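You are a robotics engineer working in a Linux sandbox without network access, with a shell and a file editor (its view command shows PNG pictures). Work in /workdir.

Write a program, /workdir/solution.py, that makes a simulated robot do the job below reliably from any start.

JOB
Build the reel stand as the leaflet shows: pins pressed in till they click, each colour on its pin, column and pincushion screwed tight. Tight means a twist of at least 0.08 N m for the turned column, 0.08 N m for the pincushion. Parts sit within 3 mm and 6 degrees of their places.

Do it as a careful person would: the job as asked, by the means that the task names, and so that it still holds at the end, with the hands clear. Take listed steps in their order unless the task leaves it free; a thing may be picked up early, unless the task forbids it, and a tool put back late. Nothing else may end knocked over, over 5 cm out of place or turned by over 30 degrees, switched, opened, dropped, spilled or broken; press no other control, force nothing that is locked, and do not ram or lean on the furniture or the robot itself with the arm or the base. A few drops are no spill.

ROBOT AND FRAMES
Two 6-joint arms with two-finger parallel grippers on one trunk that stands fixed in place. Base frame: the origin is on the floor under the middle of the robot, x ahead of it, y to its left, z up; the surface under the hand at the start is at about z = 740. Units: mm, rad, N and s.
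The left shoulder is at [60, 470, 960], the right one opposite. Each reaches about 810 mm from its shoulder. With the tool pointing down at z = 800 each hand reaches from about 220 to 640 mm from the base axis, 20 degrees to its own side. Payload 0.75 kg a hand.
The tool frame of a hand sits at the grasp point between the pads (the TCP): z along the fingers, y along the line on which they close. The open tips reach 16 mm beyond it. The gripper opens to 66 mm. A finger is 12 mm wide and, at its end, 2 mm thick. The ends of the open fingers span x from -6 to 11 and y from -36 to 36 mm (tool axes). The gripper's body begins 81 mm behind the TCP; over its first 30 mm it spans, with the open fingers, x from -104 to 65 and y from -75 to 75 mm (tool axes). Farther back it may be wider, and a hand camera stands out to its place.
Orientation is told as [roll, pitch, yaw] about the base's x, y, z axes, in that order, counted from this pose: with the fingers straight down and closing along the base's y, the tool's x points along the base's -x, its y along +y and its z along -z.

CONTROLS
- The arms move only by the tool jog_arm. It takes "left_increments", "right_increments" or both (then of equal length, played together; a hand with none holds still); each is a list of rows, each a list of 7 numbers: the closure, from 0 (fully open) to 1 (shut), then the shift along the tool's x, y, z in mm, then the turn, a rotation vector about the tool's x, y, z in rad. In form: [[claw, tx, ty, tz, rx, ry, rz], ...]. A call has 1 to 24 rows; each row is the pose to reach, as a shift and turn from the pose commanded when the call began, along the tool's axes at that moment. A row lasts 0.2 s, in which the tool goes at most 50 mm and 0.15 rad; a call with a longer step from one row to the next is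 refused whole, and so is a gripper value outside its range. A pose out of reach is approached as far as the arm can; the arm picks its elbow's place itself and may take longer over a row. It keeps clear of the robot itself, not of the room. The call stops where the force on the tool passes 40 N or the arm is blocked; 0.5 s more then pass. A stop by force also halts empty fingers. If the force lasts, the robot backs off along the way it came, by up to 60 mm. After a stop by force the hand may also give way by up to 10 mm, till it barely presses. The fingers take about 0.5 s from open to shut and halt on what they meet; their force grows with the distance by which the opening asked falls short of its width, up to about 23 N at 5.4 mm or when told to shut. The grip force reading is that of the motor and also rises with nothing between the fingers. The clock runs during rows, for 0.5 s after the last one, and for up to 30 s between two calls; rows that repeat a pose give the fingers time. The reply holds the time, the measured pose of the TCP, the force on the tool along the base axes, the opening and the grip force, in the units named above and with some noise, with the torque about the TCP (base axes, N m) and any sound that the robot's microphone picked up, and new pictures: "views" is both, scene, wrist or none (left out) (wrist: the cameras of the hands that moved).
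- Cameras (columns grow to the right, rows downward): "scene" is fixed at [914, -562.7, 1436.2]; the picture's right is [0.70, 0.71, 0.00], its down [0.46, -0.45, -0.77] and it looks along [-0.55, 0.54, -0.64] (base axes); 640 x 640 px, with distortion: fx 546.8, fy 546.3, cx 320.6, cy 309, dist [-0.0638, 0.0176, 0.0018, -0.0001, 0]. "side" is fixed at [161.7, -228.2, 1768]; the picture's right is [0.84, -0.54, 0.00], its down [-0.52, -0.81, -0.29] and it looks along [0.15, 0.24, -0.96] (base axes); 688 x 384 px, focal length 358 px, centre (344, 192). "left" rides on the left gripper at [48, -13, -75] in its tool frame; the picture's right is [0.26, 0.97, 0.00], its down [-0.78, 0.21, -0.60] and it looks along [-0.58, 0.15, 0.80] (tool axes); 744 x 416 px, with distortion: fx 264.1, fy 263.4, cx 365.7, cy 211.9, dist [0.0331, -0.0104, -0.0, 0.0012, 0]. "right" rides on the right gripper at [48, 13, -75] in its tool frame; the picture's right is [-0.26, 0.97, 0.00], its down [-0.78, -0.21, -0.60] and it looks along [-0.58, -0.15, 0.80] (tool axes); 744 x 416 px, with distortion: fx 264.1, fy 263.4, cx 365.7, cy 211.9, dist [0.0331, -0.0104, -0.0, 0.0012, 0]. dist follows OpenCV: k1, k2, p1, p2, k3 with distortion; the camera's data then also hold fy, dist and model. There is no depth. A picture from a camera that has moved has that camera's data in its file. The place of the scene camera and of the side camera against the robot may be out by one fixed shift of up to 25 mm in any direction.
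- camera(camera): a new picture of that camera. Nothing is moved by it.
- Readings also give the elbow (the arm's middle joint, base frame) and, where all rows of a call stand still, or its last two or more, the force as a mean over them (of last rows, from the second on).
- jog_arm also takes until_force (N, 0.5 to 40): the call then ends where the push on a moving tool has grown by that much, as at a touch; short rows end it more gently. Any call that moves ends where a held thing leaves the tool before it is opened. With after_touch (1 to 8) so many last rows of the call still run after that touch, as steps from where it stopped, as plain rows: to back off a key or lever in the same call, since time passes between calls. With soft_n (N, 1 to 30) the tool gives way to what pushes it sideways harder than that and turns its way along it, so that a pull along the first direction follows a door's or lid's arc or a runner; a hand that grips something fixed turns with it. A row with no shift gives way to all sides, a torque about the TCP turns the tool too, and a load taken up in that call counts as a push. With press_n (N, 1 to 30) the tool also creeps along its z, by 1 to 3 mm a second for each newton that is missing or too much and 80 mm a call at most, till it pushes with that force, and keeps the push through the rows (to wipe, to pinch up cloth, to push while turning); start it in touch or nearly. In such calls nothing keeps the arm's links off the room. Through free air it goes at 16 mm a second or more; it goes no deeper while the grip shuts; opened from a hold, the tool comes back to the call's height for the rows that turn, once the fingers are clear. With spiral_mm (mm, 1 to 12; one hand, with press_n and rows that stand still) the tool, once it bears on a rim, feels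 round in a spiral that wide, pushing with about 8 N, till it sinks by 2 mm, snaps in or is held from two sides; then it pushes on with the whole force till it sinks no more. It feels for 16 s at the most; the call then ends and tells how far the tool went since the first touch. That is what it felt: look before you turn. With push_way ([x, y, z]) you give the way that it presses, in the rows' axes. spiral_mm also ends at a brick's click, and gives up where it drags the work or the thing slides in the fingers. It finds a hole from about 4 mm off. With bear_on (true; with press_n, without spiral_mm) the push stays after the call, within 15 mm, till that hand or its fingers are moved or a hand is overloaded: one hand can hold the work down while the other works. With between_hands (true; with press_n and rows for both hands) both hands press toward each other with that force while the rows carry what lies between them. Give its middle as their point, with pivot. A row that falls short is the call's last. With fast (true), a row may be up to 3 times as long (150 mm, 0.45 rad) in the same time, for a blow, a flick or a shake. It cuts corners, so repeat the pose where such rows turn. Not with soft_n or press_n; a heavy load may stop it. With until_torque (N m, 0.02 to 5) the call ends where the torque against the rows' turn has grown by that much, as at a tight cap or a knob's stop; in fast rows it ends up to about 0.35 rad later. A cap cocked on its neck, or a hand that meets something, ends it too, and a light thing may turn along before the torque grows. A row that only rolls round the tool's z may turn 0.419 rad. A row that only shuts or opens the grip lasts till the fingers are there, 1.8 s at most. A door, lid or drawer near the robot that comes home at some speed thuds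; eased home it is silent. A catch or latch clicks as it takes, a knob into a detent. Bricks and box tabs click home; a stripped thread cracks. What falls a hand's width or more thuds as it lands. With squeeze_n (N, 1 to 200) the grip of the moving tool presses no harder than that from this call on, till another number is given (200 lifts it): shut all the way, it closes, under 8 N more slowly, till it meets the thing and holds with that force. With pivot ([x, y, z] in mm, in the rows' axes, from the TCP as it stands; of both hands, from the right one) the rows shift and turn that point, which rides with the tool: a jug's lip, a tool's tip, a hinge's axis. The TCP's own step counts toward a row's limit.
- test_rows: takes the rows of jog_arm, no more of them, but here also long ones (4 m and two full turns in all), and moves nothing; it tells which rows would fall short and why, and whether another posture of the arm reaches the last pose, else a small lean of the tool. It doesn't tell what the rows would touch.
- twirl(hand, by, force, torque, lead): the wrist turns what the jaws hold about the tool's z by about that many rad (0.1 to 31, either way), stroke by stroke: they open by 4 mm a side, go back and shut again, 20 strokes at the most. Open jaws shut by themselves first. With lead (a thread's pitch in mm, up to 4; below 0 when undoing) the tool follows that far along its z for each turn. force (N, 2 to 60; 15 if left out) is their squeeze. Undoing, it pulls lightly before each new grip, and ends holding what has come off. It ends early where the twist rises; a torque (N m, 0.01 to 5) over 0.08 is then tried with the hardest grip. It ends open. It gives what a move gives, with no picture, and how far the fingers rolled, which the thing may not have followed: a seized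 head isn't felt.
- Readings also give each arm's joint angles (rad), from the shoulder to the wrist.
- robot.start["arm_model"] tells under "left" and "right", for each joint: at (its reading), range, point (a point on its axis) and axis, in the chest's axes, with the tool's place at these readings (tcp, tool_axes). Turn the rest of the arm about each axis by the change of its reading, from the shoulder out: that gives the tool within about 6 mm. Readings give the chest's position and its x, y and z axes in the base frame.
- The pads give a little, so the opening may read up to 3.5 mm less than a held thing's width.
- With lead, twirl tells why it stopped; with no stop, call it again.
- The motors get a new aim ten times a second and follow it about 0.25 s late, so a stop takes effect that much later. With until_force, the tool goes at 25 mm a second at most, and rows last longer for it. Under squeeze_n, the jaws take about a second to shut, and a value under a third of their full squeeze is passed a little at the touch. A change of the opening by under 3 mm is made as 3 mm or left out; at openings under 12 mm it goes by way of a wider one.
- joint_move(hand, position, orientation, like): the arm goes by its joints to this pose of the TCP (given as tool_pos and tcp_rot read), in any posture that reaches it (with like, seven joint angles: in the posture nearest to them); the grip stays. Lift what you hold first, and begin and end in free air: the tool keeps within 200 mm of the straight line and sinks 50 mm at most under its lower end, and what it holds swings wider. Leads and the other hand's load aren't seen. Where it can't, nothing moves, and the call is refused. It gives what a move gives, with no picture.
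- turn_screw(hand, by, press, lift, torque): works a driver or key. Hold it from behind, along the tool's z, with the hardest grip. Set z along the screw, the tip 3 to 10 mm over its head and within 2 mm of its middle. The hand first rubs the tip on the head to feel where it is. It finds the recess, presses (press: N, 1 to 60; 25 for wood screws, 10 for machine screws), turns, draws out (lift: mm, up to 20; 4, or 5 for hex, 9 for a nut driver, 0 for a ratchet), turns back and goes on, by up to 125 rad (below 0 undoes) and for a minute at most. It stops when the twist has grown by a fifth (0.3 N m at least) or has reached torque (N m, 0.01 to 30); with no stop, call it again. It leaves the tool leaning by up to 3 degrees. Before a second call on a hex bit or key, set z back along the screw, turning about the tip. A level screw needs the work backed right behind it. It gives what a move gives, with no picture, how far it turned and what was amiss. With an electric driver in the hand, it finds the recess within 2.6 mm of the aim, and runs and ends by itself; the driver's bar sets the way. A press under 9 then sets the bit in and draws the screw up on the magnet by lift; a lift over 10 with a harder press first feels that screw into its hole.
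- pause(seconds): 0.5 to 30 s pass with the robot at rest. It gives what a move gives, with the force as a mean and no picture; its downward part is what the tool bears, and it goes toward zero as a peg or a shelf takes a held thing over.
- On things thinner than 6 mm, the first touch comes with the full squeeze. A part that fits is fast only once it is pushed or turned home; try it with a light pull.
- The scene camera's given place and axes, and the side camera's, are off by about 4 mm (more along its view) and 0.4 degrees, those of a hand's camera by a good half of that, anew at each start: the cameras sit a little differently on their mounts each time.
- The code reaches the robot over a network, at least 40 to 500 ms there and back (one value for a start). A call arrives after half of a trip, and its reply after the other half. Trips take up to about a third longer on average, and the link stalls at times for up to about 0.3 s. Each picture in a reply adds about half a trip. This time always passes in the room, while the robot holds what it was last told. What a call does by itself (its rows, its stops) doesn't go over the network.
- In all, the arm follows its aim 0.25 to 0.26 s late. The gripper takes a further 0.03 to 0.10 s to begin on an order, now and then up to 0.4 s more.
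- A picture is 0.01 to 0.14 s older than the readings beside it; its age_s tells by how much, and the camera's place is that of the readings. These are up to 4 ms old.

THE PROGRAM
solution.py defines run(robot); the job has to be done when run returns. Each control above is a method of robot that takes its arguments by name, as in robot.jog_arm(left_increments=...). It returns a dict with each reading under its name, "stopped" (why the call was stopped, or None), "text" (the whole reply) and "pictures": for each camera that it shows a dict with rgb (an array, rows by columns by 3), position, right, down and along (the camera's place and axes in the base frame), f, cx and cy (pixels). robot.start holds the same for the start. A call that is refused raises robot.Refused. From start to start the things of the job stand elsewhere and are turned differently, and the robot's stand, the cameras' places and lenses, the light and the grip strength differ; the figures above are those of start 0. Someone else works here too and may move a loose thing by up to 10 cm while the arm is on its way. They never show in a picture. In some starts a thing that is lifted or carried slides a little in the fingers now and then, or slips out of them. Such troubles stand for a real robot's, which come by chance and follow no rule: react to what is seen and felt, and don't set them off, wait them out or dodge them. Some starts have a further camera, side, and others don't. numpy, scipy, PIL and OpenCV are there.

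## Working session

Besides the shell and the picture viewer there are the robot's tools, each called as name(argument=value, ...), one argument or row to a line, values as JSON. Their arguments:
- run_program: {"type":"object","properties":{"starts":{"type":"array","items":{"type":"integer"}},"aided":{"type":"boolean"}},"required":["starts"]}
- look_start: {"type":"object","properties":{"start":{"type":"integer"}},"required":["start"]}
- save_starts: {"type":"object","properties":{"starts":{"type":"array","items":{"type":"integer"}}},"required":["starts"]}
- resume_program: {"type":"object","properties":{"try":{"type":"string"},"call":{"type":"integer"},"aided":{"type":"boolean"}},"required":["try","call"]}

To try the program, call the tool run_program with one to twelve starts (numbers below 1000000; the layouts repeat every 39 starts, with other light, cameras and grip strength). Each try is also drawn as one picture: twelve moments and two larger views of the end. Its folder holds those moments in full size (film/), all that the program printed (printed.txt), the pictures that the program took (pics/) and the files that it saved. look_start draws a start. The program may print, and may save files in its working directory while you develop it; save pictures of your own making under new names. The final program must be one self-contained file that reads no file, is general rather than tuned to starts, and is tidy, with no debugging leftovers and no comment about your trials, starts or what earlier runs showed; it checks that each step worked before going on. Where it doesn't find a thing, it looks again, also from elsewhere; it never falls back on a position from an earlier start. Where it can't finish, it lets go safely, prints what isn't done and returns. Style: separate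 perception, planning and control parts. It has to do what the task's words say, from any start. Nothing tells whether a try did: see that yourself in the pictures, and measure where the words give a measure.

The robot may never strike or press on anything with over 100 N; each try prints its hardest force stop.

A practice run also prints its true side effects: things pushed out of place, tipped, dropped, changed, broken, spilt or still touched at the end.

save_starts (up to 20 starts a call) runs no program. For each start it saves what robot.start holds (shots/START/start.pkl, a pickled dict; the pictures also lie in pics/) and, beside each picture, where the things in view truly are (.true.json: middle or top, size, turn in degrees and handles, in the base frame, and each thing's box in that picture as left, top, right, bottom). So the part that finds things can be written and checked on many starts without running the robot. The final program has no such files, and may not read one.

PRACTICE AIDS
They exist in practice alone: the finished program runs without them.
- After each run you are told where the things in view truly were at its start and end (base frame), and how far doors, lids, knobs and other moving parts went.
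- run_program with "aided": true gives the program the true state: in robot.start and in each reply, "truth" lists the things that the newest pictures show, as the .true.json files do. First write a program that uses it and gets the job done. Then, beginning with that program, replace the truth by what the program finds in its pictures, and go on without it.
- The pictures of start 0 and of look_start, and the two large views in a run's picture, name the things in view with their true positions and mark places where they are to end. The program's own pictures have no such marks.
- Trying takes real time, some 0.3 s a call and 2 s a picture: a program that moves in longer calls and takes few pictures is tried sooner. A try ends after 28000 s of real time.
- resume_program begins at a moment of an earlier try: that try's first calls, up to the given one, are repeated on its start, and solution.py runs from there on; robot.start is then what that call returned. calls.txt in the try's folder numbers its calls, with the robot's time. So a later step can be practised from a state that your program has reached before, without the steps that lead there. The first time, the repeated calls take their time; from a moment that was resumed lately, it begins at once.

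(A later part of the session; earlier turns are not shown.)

```bash
cd /workdir && wc -l src/*.py dev/*.py && cat build.sh && cat src/a_basics.py src/b_models.py
```

```text
    99 src/a_basics.py
   329 src/b_models.py
   640 src/c_perception.py
   267 src/d_planning.py
   181 src/e_control.py
   438 src/f_job.py
    92 dev/ba.py
   105 dev/ba2.py
    27 dev/c1.py
    31 dev/carries.py
    24 dev/common.py
    24 dev/data.py
    15 dev/e1.py
    22 dev/e2.py
     6 dev/edit.py
     8 dev/f1.py
    12 dev/f2.py
     9 dev/f3.py
    54 dev/f4.py
    32 dev/f5.py
    14 dev/fric.py
    22 dev/g1.py
    11 dev/g2.py
     5 dev/g3.py
    10 dev/g4.py
    13 dev/g5.py
     5 dev/g6.py
    41 dev/geo.py
   149 dev/hook.py
    25 dev/k1.py
    18 dev/kerr.py
    45 dev/kerr2.py
    17 dev/lf.py
    34 dev/lib0.py
    59 dev/lib1.py
    29 dev/p1.py
    29 dev/p2.py
    10 dev/pins.py
    60 dev/q1.py
     5 dev/q2.py
    45 dev/q3.py
    38 dev/r1.py
    11 dev/r2.py
    18 dev/r3.py
    33 dev/r4.py
    31 dev/replay.py
     7 dev/s1.py
    14 dev/s2.py
    14 dev/side.py
     9 dev/strokes.py
    13 dev/t1.py
    43 dev/t2.py
    37 dev/tk1.py
    10 dev/tr.py
    10 dev/v1.py
    10 dev/v2.py
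   208 dev/ve.py
    53 dev/x1.py
    26 dev/x2.py
    32 dev/x3.py
    10 dev/x4.py
    20 dev/x5.py
  3708 total
#!/bin/bash
# build.sh [dev files...]: joins the parts into solution.py
cd /workdir
python - "$@" <<'P'
import sys,glob
s='\n\n'.join(open(f).read() for f in sorted(glob.glob('src/[a-z]_*.py')))
for f in sys.argv[1:]: s+='\n\n'+open(f).read()
open('solution.py','w').write(s)
P
python -c "import ast;ast.parse(open('/workdir/solution.py').read())" && wc -l solution.py
"""Builds the reel stand with two arms.

The parts of the program: models (shapes of the parts, the hand and the arm), perception (fits the
models to pictures), planning (grips, routes and paths), control (moves the arms) and the job.

Lengths are in mm. Poses are 4x4 matrices in the board frame: its origin lies on the mat under the
middle of the stand's base, x points away from the robot, y to the robot's left and z up.
"""
import itertools
import re
from collections import namedtuple

import cv2
import numpy as np
from scipy.sparse.csgraph import shortest_path
from scipy.spatial import ConvexHull
from scipy.spatial.transform import Rotation

cv2.setNumThreads(1)
UP = np.array([0., 0., 1.])
EYE = np.eye(3)


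class Trouble(Exception):
    """A step did not work out."""


def rot(vector):
    return cv2.Rodrigues(np.asarray(vector, float))[0]


def rotvec(R):
    return Rotation.from_matrix(R).as_rotvec()


def norm(v):
    return np.linalg.norm(v, axis=-1)


def unit(v):
    return v / np.maximum(norm(v), 1e-12)[..., None]


def skew(v):
    return np.cross(EYE, v)


def pose(R=EYE, p=(0, 0, 0)):
    T = np.eye(4)
    T[:3, :3], T[:3, 3] = R, p
    return T


def shift(x=0., y=0., z=0.):
    return pose(p=(x, y, z))


def spin(angle):
    return pose(rot(UP * angle))


def inv(T):
    return pose(T[:3, :3].T, -T[:3, :3].T @ T[:3, 3])


def carry(T, points):
    return np.asarray(points, float) @ T[:3, :3].T + T[:3, 3]


def nudge(T, twist):
    """T shifted by twist[:3] and turned about its own origin by twist[3:]."""
    return pose(rot(twist[3:]) @ T[:3, :3], T[:3, 3] + twist[:3])


def twist_between(start, end):
    return np.r_[end[:3, 3] - start[:3, 3], rotvec(end[:3, :3] @ start[:3, :3].T)]


def swing(a, b):
    """The least rotation that takes the unit vector a to b."""
    axis = np.cross(a, b)
    return rot(unit(axis) * np.arctan2(norm(axis), a @ b))


def angle_between(a, b):
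    return float(np.arctan2(norm(np.cross(a, b)), a @ b))


def wrap(angle):
    return (angle + np.pi) % (2 * np.pi) - np.pi


def spread(shifts, turns, axes=EYE, pivot=(0, 0, 0)):
    """Covariance of a twist, from its deviations along and about the axes through a pivot."""
    A = np.block([[axes, skew(np.asarray(pivot, float)) @ axes], [np.zeros((3, 3)), axes]])
    A = A * np.r_[np.broadcast_to(shifts, 3), np.broadcast_to(turns, 3)]
    return A @ A.T


# ======================================================================================= MODELS

COLOURS = dict(
    mat=(100, 120, 150), table=(139, 121, 101), room=(130, 130, 135), oak=(119, 88, 70),
    walnut=(84, 63, 54), beech=(135, 116, 92), brass=(145, 120, 54), dark=(29, 16, 10),
    velvet=(90, 46, 65), red=(133, 47, 59), yellow=(162, 142, 66), green=(81, 130, 94),
    blue=(72, 110, 184), pink=(172, 95, 135), purple=(110, 85, 160), orange=(156, 99, 61),
    paper=(200, 207, 230), ceiling=(185, 188, 196), finger=(24, 24, 26), polished=(100, 80, 34),
    steel=(74, 80, 92), mirror=(-1, -1, -1))


class Lathe:
    """A turned solid. The profile lists (radius, height, colour up to the next point)."""

    def __init__(self, profile, at=(0, 0)):
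        self.profile = np.array([point[:2] for point in profile], float)
        self.colours = np.array([COLOURS[point[2]] for point in profile[:-1]], float)
        self.at = np.array([*at, 0.])
        middle = (self.profile[:, 1].min() + self.profile[:, 1].max()) / 2
        self.centre = self.at + UP * middle
        self.radius = norm(self.profile - [0, middle]).max()
        self.steps = np.diff(self.profile, axis=0)
        self.normals = unit(self.steps[:, ::-1] * [1, -1])
        soft = ((self.normals[1:] * self.normals[:-1]).sum(1) > .8)[:, None]
        blend = unit(self.normals[1:] + self.normals[:-1])
        self.shading = np.array([np.vstack([self.normals[0], np.where(soft, blend, self.normals[1:])]),
                                 np.vstack([np.where(soft, blend, self.normals[:-1]), self.normals[-1]])])

    def cast(self, eye, rays):
        """Distance, normal and colour where each ray first meets the solid."""
        eye = eye - self.at
        (r, z), (dr, dz) = self.profile[:-1].T, self.steps.T
        flat = np.abs(dz) < 1e-6
        slope = dr / np.where(flat, 1, dz)
        r_eye, rise = r + slope * (eye[2] - z), rays[:, 2:]
        a = (rays[:, :2] ** 2).sum(1)[:, None] - (slope * rise) ** 2
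        b = (rays[:, :2] @ eye[:2])[:, None] - r_eye * slope * rise
        c = eye[:2] @ eye[:2] - r_eye ** 2
        with np.errstate(invalid='ignore', divide='ignore'):
            far = np.where(flat, (z - eye[2]) / rise, (-b - np.sign(dz) * np.sqrt(b * b - a * c)) / a)
            r_hit = np.hypot(eye[0] + far * rays[:, :1], eye[1] + far * rays[:, 1:2])
            share = np.where(flat, (r_hit - r) / dr, (eye[2] + far * rise - z) / dz)
            far = np.where((share >= 0) & (share <= 1) & (far > 0), far, np.inf)
        first, far = far.argmin(1), far.min(1)
        share = np.clip(np.nan_to_num(share[np.arange(len(far)), first]), 0, 1)[:, None]
        normal = unit((1 - share) * self.shading[0, first] + share * self.shading[1, first])
        outward = unit(eye[:2] + np.minimum(far, 1e6)[:, None] * rays[:, :2])
        return far, np.c_[outward * normal[:, :1], normal[:, 1]], self.colours[first]

    def edges(self, eye, pitch):
        """Points and tangents along the rims and the outline, about pitch radians apart."""
        pitch *= max(norm(eye - self.centre), 40)
        eye = eye - self.at
        points, tangents = [], []
        for r, z in self.profile[self.profile[:, 0] > 0]:
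            n = int(np.clip(2 * np.pi * r / pitch, 10, 90))
            a = (np.arange(n) + .5) * 2 * np.pi / n
            points.append(np.c_[r * np.cos(a), r * np.sin(a), np.full(n, z)])
            tangents.append(np.c_[-np.sin(a), np.cos(a), np.zeros(n)])
        for (r, z), (dr, dz), (nr, nz) in zip(self.profile, self.steps, self.normals):
            n = int(np.hypot(dr, dz) / pitch + .5)
            grazing = (r - (eye[2] - z) * nz / max(nr, .1)) / (norm(eye[:2]) + 1e-9)
            if nr > .1 and n and abs(grazing) < 1:
                share = (np.arange(n) + .5) / n
                for a in np.arctan2(eye[1], eye[0]) + np.arccos(grazing) * np.array([1, -1]):
                    points.append(np.c_[np.outer(r + share * dr, [np.cos(a), np.sin(a)]), z + share * dz])
                    tangents.append(np.tile([dr * np.cos(a), dr * np.sin(a), dz], (n, 1)))
        return np.vstack(points) + self.at, unit(np.vstack(tangents))

    def skin(self):
        """Points all over the surface."""
        rings = []
        for start, step in zip(self.profile, self.steps):
            for r, z in start + np.outer(np.arange(0, 1, 1 / np.ceil(norm(step) / 7)), step):
                a = np.linspace(0, 2 * np.pi, int(r) + 3, endpoint=False)
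                rings.append(np.c_[r * np.cos(a), r * np.sin(a), np.full(len(a), z)])
        return np.vstack(rings) + self.at


class Hull:
    """A convex solid, given by its corners. A vague one shows no edges to rely on."""

    def __init__(self, corners, colour='dark', vague=False):
        self.corners, self.colour, self.vague = np.array(corners, float), COLOURS[colour], vague
        hull = ConvexHull(self.corners)
        self.planes = np.unique(hull.equations.round(6), axis=0)
        self.centre = (self.corners.min(0) + self.corners.max(0)) / 2
        self.radius = norm(self.corners - self.centre).max()
        self.tops = self.corners[hull.simplices[hull.equations[:, 2] > .3]]
        self.lines = [self.corners[np.delete(face, k)] for i, face in enumerate(hull.simplices)
                      for k, j in enumerate(hull.neighbors[i])
                      if j > i and hull.equations[i, :3] @ hull.equations[j, :3] < .999]

    def cast(self, eye, rays):
        rate = rays @ self.planes[:, :3].T
        with np.errstate(invalid='ignore', divide='ignore'):
            crossing = -(self.planes[:, :3] @ eye + self.planes[:, 3]) / rate
        enter, leave = np.where(rate < 0, crossing, -np.inf), np.where(rate >= 0, crossing, np.inf).min(1)
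        far = np.where((enter.max(1) > 0) & (enter.max(1) < leave), enter.max(1), np.inf)
        return far, self.planes[enter.argmax(1), :3], np.tile(np.array(self.colour, float), (len(rays), 1))

    def edges(self, eye, pitch):
        points, tangents = [np.zeros((0, 3))], [np.zeros((0, 3))]
        for a, b in [] if self.vague else self.lines:
            way = unit(b - a)
            foot = (eye - a) @ way
            off = max(norm(eye - a - foot * way), 40)
            first, last = np.arctan(-foot / off), np.arctan((norm(b - a) - foot) / off)
            n = int((last - first) / pitch + .5)
            along = foot + off * np.tan(first + (last - first) * (np.arange(n) + .5) / max(n, 1))
            points.append(a + along[:, None] * way)
            tangents.append(np.tile(way, (n, 1)))
        return np.vstack(points), np.vstack(tangents)

    def skin(self):
        """Points all over the faces that look upward, as far as they stand above the mat."""
        points = [np.zeros((0, 3))]
        for a, b, c in self.tops:
            for p, q in np.linspace((a, b), (c, c), int(max(norm(c - a), norm(c - b)) / 9) + 2):
                points.append(np.linspace(p, q, int(norm(q - p) / 9) + 2))
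        points = np.vstack(points)
        return points[points[:, 2] > 1]

    def distance(self, points):
        """No more than each point's distance from the solid; below zero inside."""
        return (points @ self.planes[:, :3].T + self.planes[:, 3]).max(-1)


def box(xs, ys, zs, colour='dark', vague=False):
    return Hull(list(itertools.product(xs, ys, zs)), colour, vague)


class Body:
    """A rigid thing: its solids, its pose T (None while not known) and that pose's covariance."""

    def __init__(self, name, solids, T=None):
        self.name, self.solids, self.T, self.cov = name, solids, T, None
        self.skin = np.vstack([solid.skin() for solid in solids])


class Part(Body):
    """A round part. Its origin is the middle of its underside and z is its axis.

    The pads take it at grip_height, where it is grip_width across. A two-way part may go either
    end up; a keyed one has to end at one turn about its axis.
    """

    def __init__(self, name, solids, grip_height, grip_width, two_way=False, keyed=False):
        super().__init__(name, solids)
        self.radius, self.height = solids[0].profile.max(0)
        self.grip_height, self.grip_width, self.two_way, self.keyed = grip_height, grip_width, two_way, keyed
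        self.slim, self.last_seen = self.radius < 5, None

    @property
    def middle(self):
        return carry(self.T, UP * self.height / 2)

    def flipped(self, T):
        return T @ pose(np.diag([-1., 1., -1.]), UP * self.height)


TABLE_TOP = 740.                        # in the robot's base frame
MAT_X, MAT_Y, MAT_THICKNESS = (-204.5, 114.7), (-379.8, 379.8), 6.
BASE_TOP, BOSS_TOP, STUD_TOP, HOLDER_TOP = 15., 24.7, 27.8, 12.
SHOULDER_OF_COLUMN, TIER_TOP, PEG_CIRCLE, HUB_TOP = 76.1, 4.7, 36.8, 37.6
BRASS_PEG_TOP, WOODEN_PEG_TOP = 25.3, 17.1
PIN_SEAT, COLUMN_SEAT, TIER_SEAT = 16.1, 16.2, 92.3      # heights of their undersides once they are home
HOLDERS = [(50, 150 + 55 * k) for k in range(4)]
EASEL_HALF_WIDTH = 212

# The leaflet's plan, as signs of x and y from the middle of the stand.
LARGE_REELS = dict(red=(-1, 1), yellow=(-1, -1), green=(1, 1), blue=(1, -1))
SMALL_REELS = dict(pink=(-1, 1), purple=(-1, -1), orange=(1, -1))
THIMBLE_CORNER = (1, 1)


def socket_at(corner):
    return np.array(corner) * 45.


def peg_at(corner):
    return np.array(corner) * PEG_CIRCLE / np.sqrt(2)


def floor_at(points, border=0.):
    """Height of the stand's base, the mat or the table under the points."""
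    x, y = points[..., 0], points[..., 1]
    on_mat = (x > MAT_X[0] - border) & (x < MAT_X[1] + border) & (np.abs(y) < MAT_Y[1] + border)
    on_base = np.maximum(np.abs(x), np.abs(y)) < 70 + border
    return np.where(on_base, BASE_TOP, np.where(on_mat, 0., -MAT_THICKNESS))


def make_board():
    solids = [box(MAT_X, MAT_Y, (-MAT_THICKNESS, 0), 'mat'),
              box((-250, 520), (-900, 900), (-40, -MAT_THICKNESS), 'table', vague=True)]
    for a, b in LARGE_REELS.values():
        solids += [box((a * 71.1, a * 77.7), (b * 56.8, b * 77.7), (0, 5.8), 'beech'),
                   box((a * 56.8, a * 71.1), (b * 71.1, b * 77.7), (0, 5.8), 'beech')]
    holder = [(9.9, 0, 'beech'), (9.9, HOLDER_TOP, 'beech'), (3.4, HOLDER_TOP, 'dark'), (3.4, .1, 'dark'), (0, .1)]
    return Body('board', solids + [Lathe(holder, at) for at in HOLDERS], pose())


def make_base():
    slab = [(a * r, b * r, z) for a, b in LARGE_REELS.values()
            for r, z in ((69.9, 0), (69.9, BASE_TOP - 1), (69.1, BASE_TOP))]
    stud = [(2.7, BASE_TOP, 'brass'), (2.7, STUD_TOP - .8, 'brass'), (1.9, STUD_TOP, 'brass'), (0, STUD_TOP)]
    boss = [(12.4, BASE_TOP, 'walnut'), (12.4, BOSS_TOP - .4, 'walnut'), (12, BOSS_TOP, 'walnut'),
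            (3.33, BOSS_TOP, 'dark'), (3.33, 16, 'dark'), (0, 16)]
    plate = box((-64, -52), (-22.3, 22.3), (BASE_TOP - 1, BASE_TOP + .05), 'brass')
    bosses = [Lathe(boss, socket_at(corner)) for corner in LARGE_REELS.values()]
    return Body('base', [Hull(slab, 'oak'), plate, Lathe(stud)] + bosses, pose())


def make_easel():
    section = (0, -MAT_THICKNESS), (152, 258), (190, -MAT_THICKNESS)
    corners = [(x, y, z) for y in (-EASEL_HALF_WIDTH, EASEL_HALF_WIDTH) for x, z in section]
    return Body('easel', [Hull(corners, 'paper', vague=True)])


def make_pin(name):
    profile = [(0, 0), (2.3, 0), (3, .7), (3, 53.9), (1.5, 57), (0, 57)]
    return Part(name, [Lathe([(*point, 'polished') for point in profile])], 25, 6)


def make_reel(colour):
    r, h, thread, label_out, label_in, bore, grip = ((16.8, 41.9, 15.7, 14.9, 4.9, 3.4, 31) if colour in LARGE_REELS
                                                     else (11.3, 27.9, 10.2, 9.5, 4.4, 3, 19))
    profile = [(bore, 0, 'beech'), (label_in, 0, colour), (label_out, 0, 'beech'), (r, 0, 'beech'),
               (r, 3.3, 'beech'), (thread, 3.3, colour), (thread, h - 3.3, 'beech'), (r, h - 3.3, 'beech'),
               (r, h, 'beech'), (label_out, h, colour), (label_in, h, 'beech'), (bore, h, 'dark'), (bore, 0)]
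    return Part(colour + ' reel', [Lathe(profile)], grip, 2 * r, two_way=True)


def make_column():
    wood = [(0, 0), (13.9, 0), (13.9, 3), (10.8, 9.5), (10.7, 14.4), (8.5, 19.7), (12.25, 30.2), (12.25, 58), (8.9, 66),
            (12.8, 71.2), (12.8, SHOULDER_OF_COLUMN)]
    rod = [(2.85, SHOULDER_OF_COLUMN, 'brass'), (2.85, 122, 'brass'), (1.85, 123, 'brass'), (0, 123)]
    return Part('column', [Lathe([(*point, 'walnut') for point in wood] + rod)], 52, 24.5)


def make_tier():
    disc = [(0, 0, 'oak'), (51.9, 0, 'oak'), (51.9, TIER_TOP, 'oak'), (10.9, TIER_TOP, 'oak'),
            (10.9, HUB_TOP, 'oak'), (3.45, HUB_TOP, 'dark'), (3.45, 1, 'dark'), (0, 1)]
    brass = [(2.3, TIER_TOP, 'brass'), (2.3, BRASS_PEG_TOP - 1, 'brass'), (1.3, BRASS_PEG_TOP, 'brass'),
             (0, BRASS_PEG_TOP)]
    wooden = [(5.8, TIER_TOP, 'beech'), (5.8, WOODEN_PEG_TOP - .7, 'beech'), (5.1, WOODEN_PEG_TOP, 'beech'),
              (0, WOODEN_PEG_TOP)]
    pegs = [Lathe(brass, peg_at(corner)) for corner in SMALL_REELS.values()] + [Lathe(wooden, peg_at(THIMBLE_CORNER))]
    return Part('upper tier', [Lathe(disc)] + pegs, 26, 22.2, keyed=True)


def make_thimble():
    profile = [(0, 3, 'dark'), (7.3, 3, 'dark'), (7.3, 0, 'mirror'), (9, 0, 'mirror'), (9, 2.1, 'mirror'),
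               (8.2, 2.4, 'mirror'), (6.4, 20.2, 'mirror'), (3.6, 21.5, 'mirror'), (0, 22)]
    return Part('thimble', [Lathe(profile)], 14, 15)


def make_cushion():
    profile = [(0, 0, 'walnut'), (10.5, 0, 'walnut'), (10.5, 12, 'walnut'), (23.7, 12, 'walnut'),
               (23.7, 22.4, 'walnut'), (20.9, 22.4, 'velvet'), (22.1, 27, 'velvet'), (20.3, 30.9, 'velvet'),
               (18, 34.9, 'velvet'), (12.5, 37.4, 'velvet'), (0, 40)]
    return Part('pincushion', [Lathe(profile)], 19.5, 47.4)


# The hand, in the tool frame. A finger's y counts from half the opening.
FULL_OPENING = 66.
PAD = np.array([4., 0., 10.])
DOWN = np.diag([-1., 1., -1.])
FINGER_TIP = [(-1.3, 0, 15.8), (10.5, 0, 16.2), (-1.3, 2.3, 15.5), (8.7, 2.4, 15.5),
              (-24.3, 6.4, -48.4), (-24.3, 27, -46), (21, 27, -46), (22, 6.4, -48)]
FINGER_KNUCKLE = [(16.3 + 11 * np.cos(a), y, -49.5 + 11 * np.sin(a))
                  for a in np.arange(12) * np.pi / 6 for y in (7, 27)]
FINGER_ROOT = list(itertools.product((-26, 18.3), (7, 28), (-81, -47.5)))
FINGER_LINES = np.array([[(9.48, 4.22, 11.29), (15.26, 16.59, -17.33)],
                         [(-2.66, .37, 11.95), (-23.19, 6.04, -45.2)],
                         [(7.33, .1, 16.22), (.95, -.04, 15.95)]])
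FINGER = Hull(FINGER_TIP), Hull(FINGER_ROOT + list(itertools.product((28,), (7, 28), (-58, -40))))
PALM = (box((-104, 65), (-75, 75), (-111, -81)), box((30, 65), (-35, 35), (-81, -68)),
        Hull(list(itertools.product((-110, 70), (-75, 75), (-111,))) +
             list(itertools.product((-40, 40), (-45, 45), (-235,)))))
PALM_OUTLINE = np.vstack([np.linspace(*line, 4) for hull in PALM for line in hull.lines])


def make_fingers(opening, tool):
    return Body('fingers', [Hull(np.add(corners, (0, opening / 2, 0)) * (1, side, 1), 'finger', vague=True)
                            for corners in (FINGER_TIP, FINGER_KNUCKLE, FINGER_ROOT) for side in (1, -1)], tool)


def camera_mount(side):
    """The hand camera's nominal pose in the tool frame; side is 1 on the right and -1 on the left."""
    axes = [[-.2561 * side, -.7758, -.5767], [.9667, -.2055 * side, -.1528 * side], [0, -.5966, .8026]]
    return pose(Rotation.from_matrix(axes).as_matrix(), (47.72, 12.63 * side, -75.15))


# The arm, from its shoulder: waist, shoulder, elbow, forearm roll, wrist pitch and wrist roll.
UPPER_ARM, FOREARM, HAND_LENGTH = np.array([59.55, 0, 300]), 300., 199.7
ELBOW_STRAIGHT = np.arctan2(UPPER_ARM[0], UPPER_ARM[2])
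FLANGE_TO_TOOL = np.array([[0, 0, 1.], [0, 1, 0], [-1, 0, 0]])


def forward(q):
    """The tool's pose from the shoulder, and the joints' axes and points on them."""
    waist = rot((0, 0, q[0]))
    elbow = waist @ rot((0, q[1], 0)) @ UPPER_ARM
    forearm = waist @ rot((0, q[1] + q[2] - np.pi / 2, 0))
    wrist = elbow + FOREARM * forearm[:, 0]
    hand = forearm @ rot((q[3], 0, 0)) @ rot((0, q[4], 0))
    axes = np.array([UP, waist[:, 1], waist[:, 1], forearm[:, 0], hand[:, 1], hand[:, 0]])
    points = np.array([np.zeros(3), np.zeros(3), elbow, wrist, wrist, wrist])
    return pose(hand @ rot((q[5], 0, 0)) @ FLANGE_TO_TOOL, wrist + HAND_LENGTH * hand[:, 0]), axes, points


def inverse(T):
    """The joints that put the tool at T (one pose or a stack); not numbers where it is out of reach."""
    wrist = T[..., :3, 3] - HAND_LENGTH * T[..., :3, 2]
    upper = norm(UPPER_ARM)
    with np.errstate(invalid='ignore'):
        bend = np.arccos((norm(wrist) ** 2 - upper ** 2 - FOREARM ** 2) / (2 * upper * FOREARM))
    waist = np.arctan2(wrist[..., 1], wrist[..., 0])
    lean = (np.arctan2(norm(wrist[..., :2]), wrist[..., 2]) -
            np.arctan2(FOREARM * np.sin(bend), upper + FOREARM * np.cos(bend)))
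    c, s, cw, sw = np.sin(lean + bend), -np.cos(lean + bend), np.cos(waist), np.sin(waist)
    forearm = np.stack([np.stack([cw * c, sw * c, -s], -1), np.stack([-sw, cw, 0 * cw], -1),
                        np.stack([cw * s, sw * s, c], -1)], -2)
    M = forearm @ T[..., :3, :3] @ FLANGE_TO_TOOL.T
    return np.stack([waist, lean - ELBOW_STRAIGHT, bend + ELBOW_STRAIGHT, np.arctan2(M[..., 1, 0], -M[..., 2, 0]),
                     np.arccos(np.clip(M[..., 0, 0], -1, 1)), np.arctan2(M[..., 0, 1], M[..., 0, 2])], -1)
```

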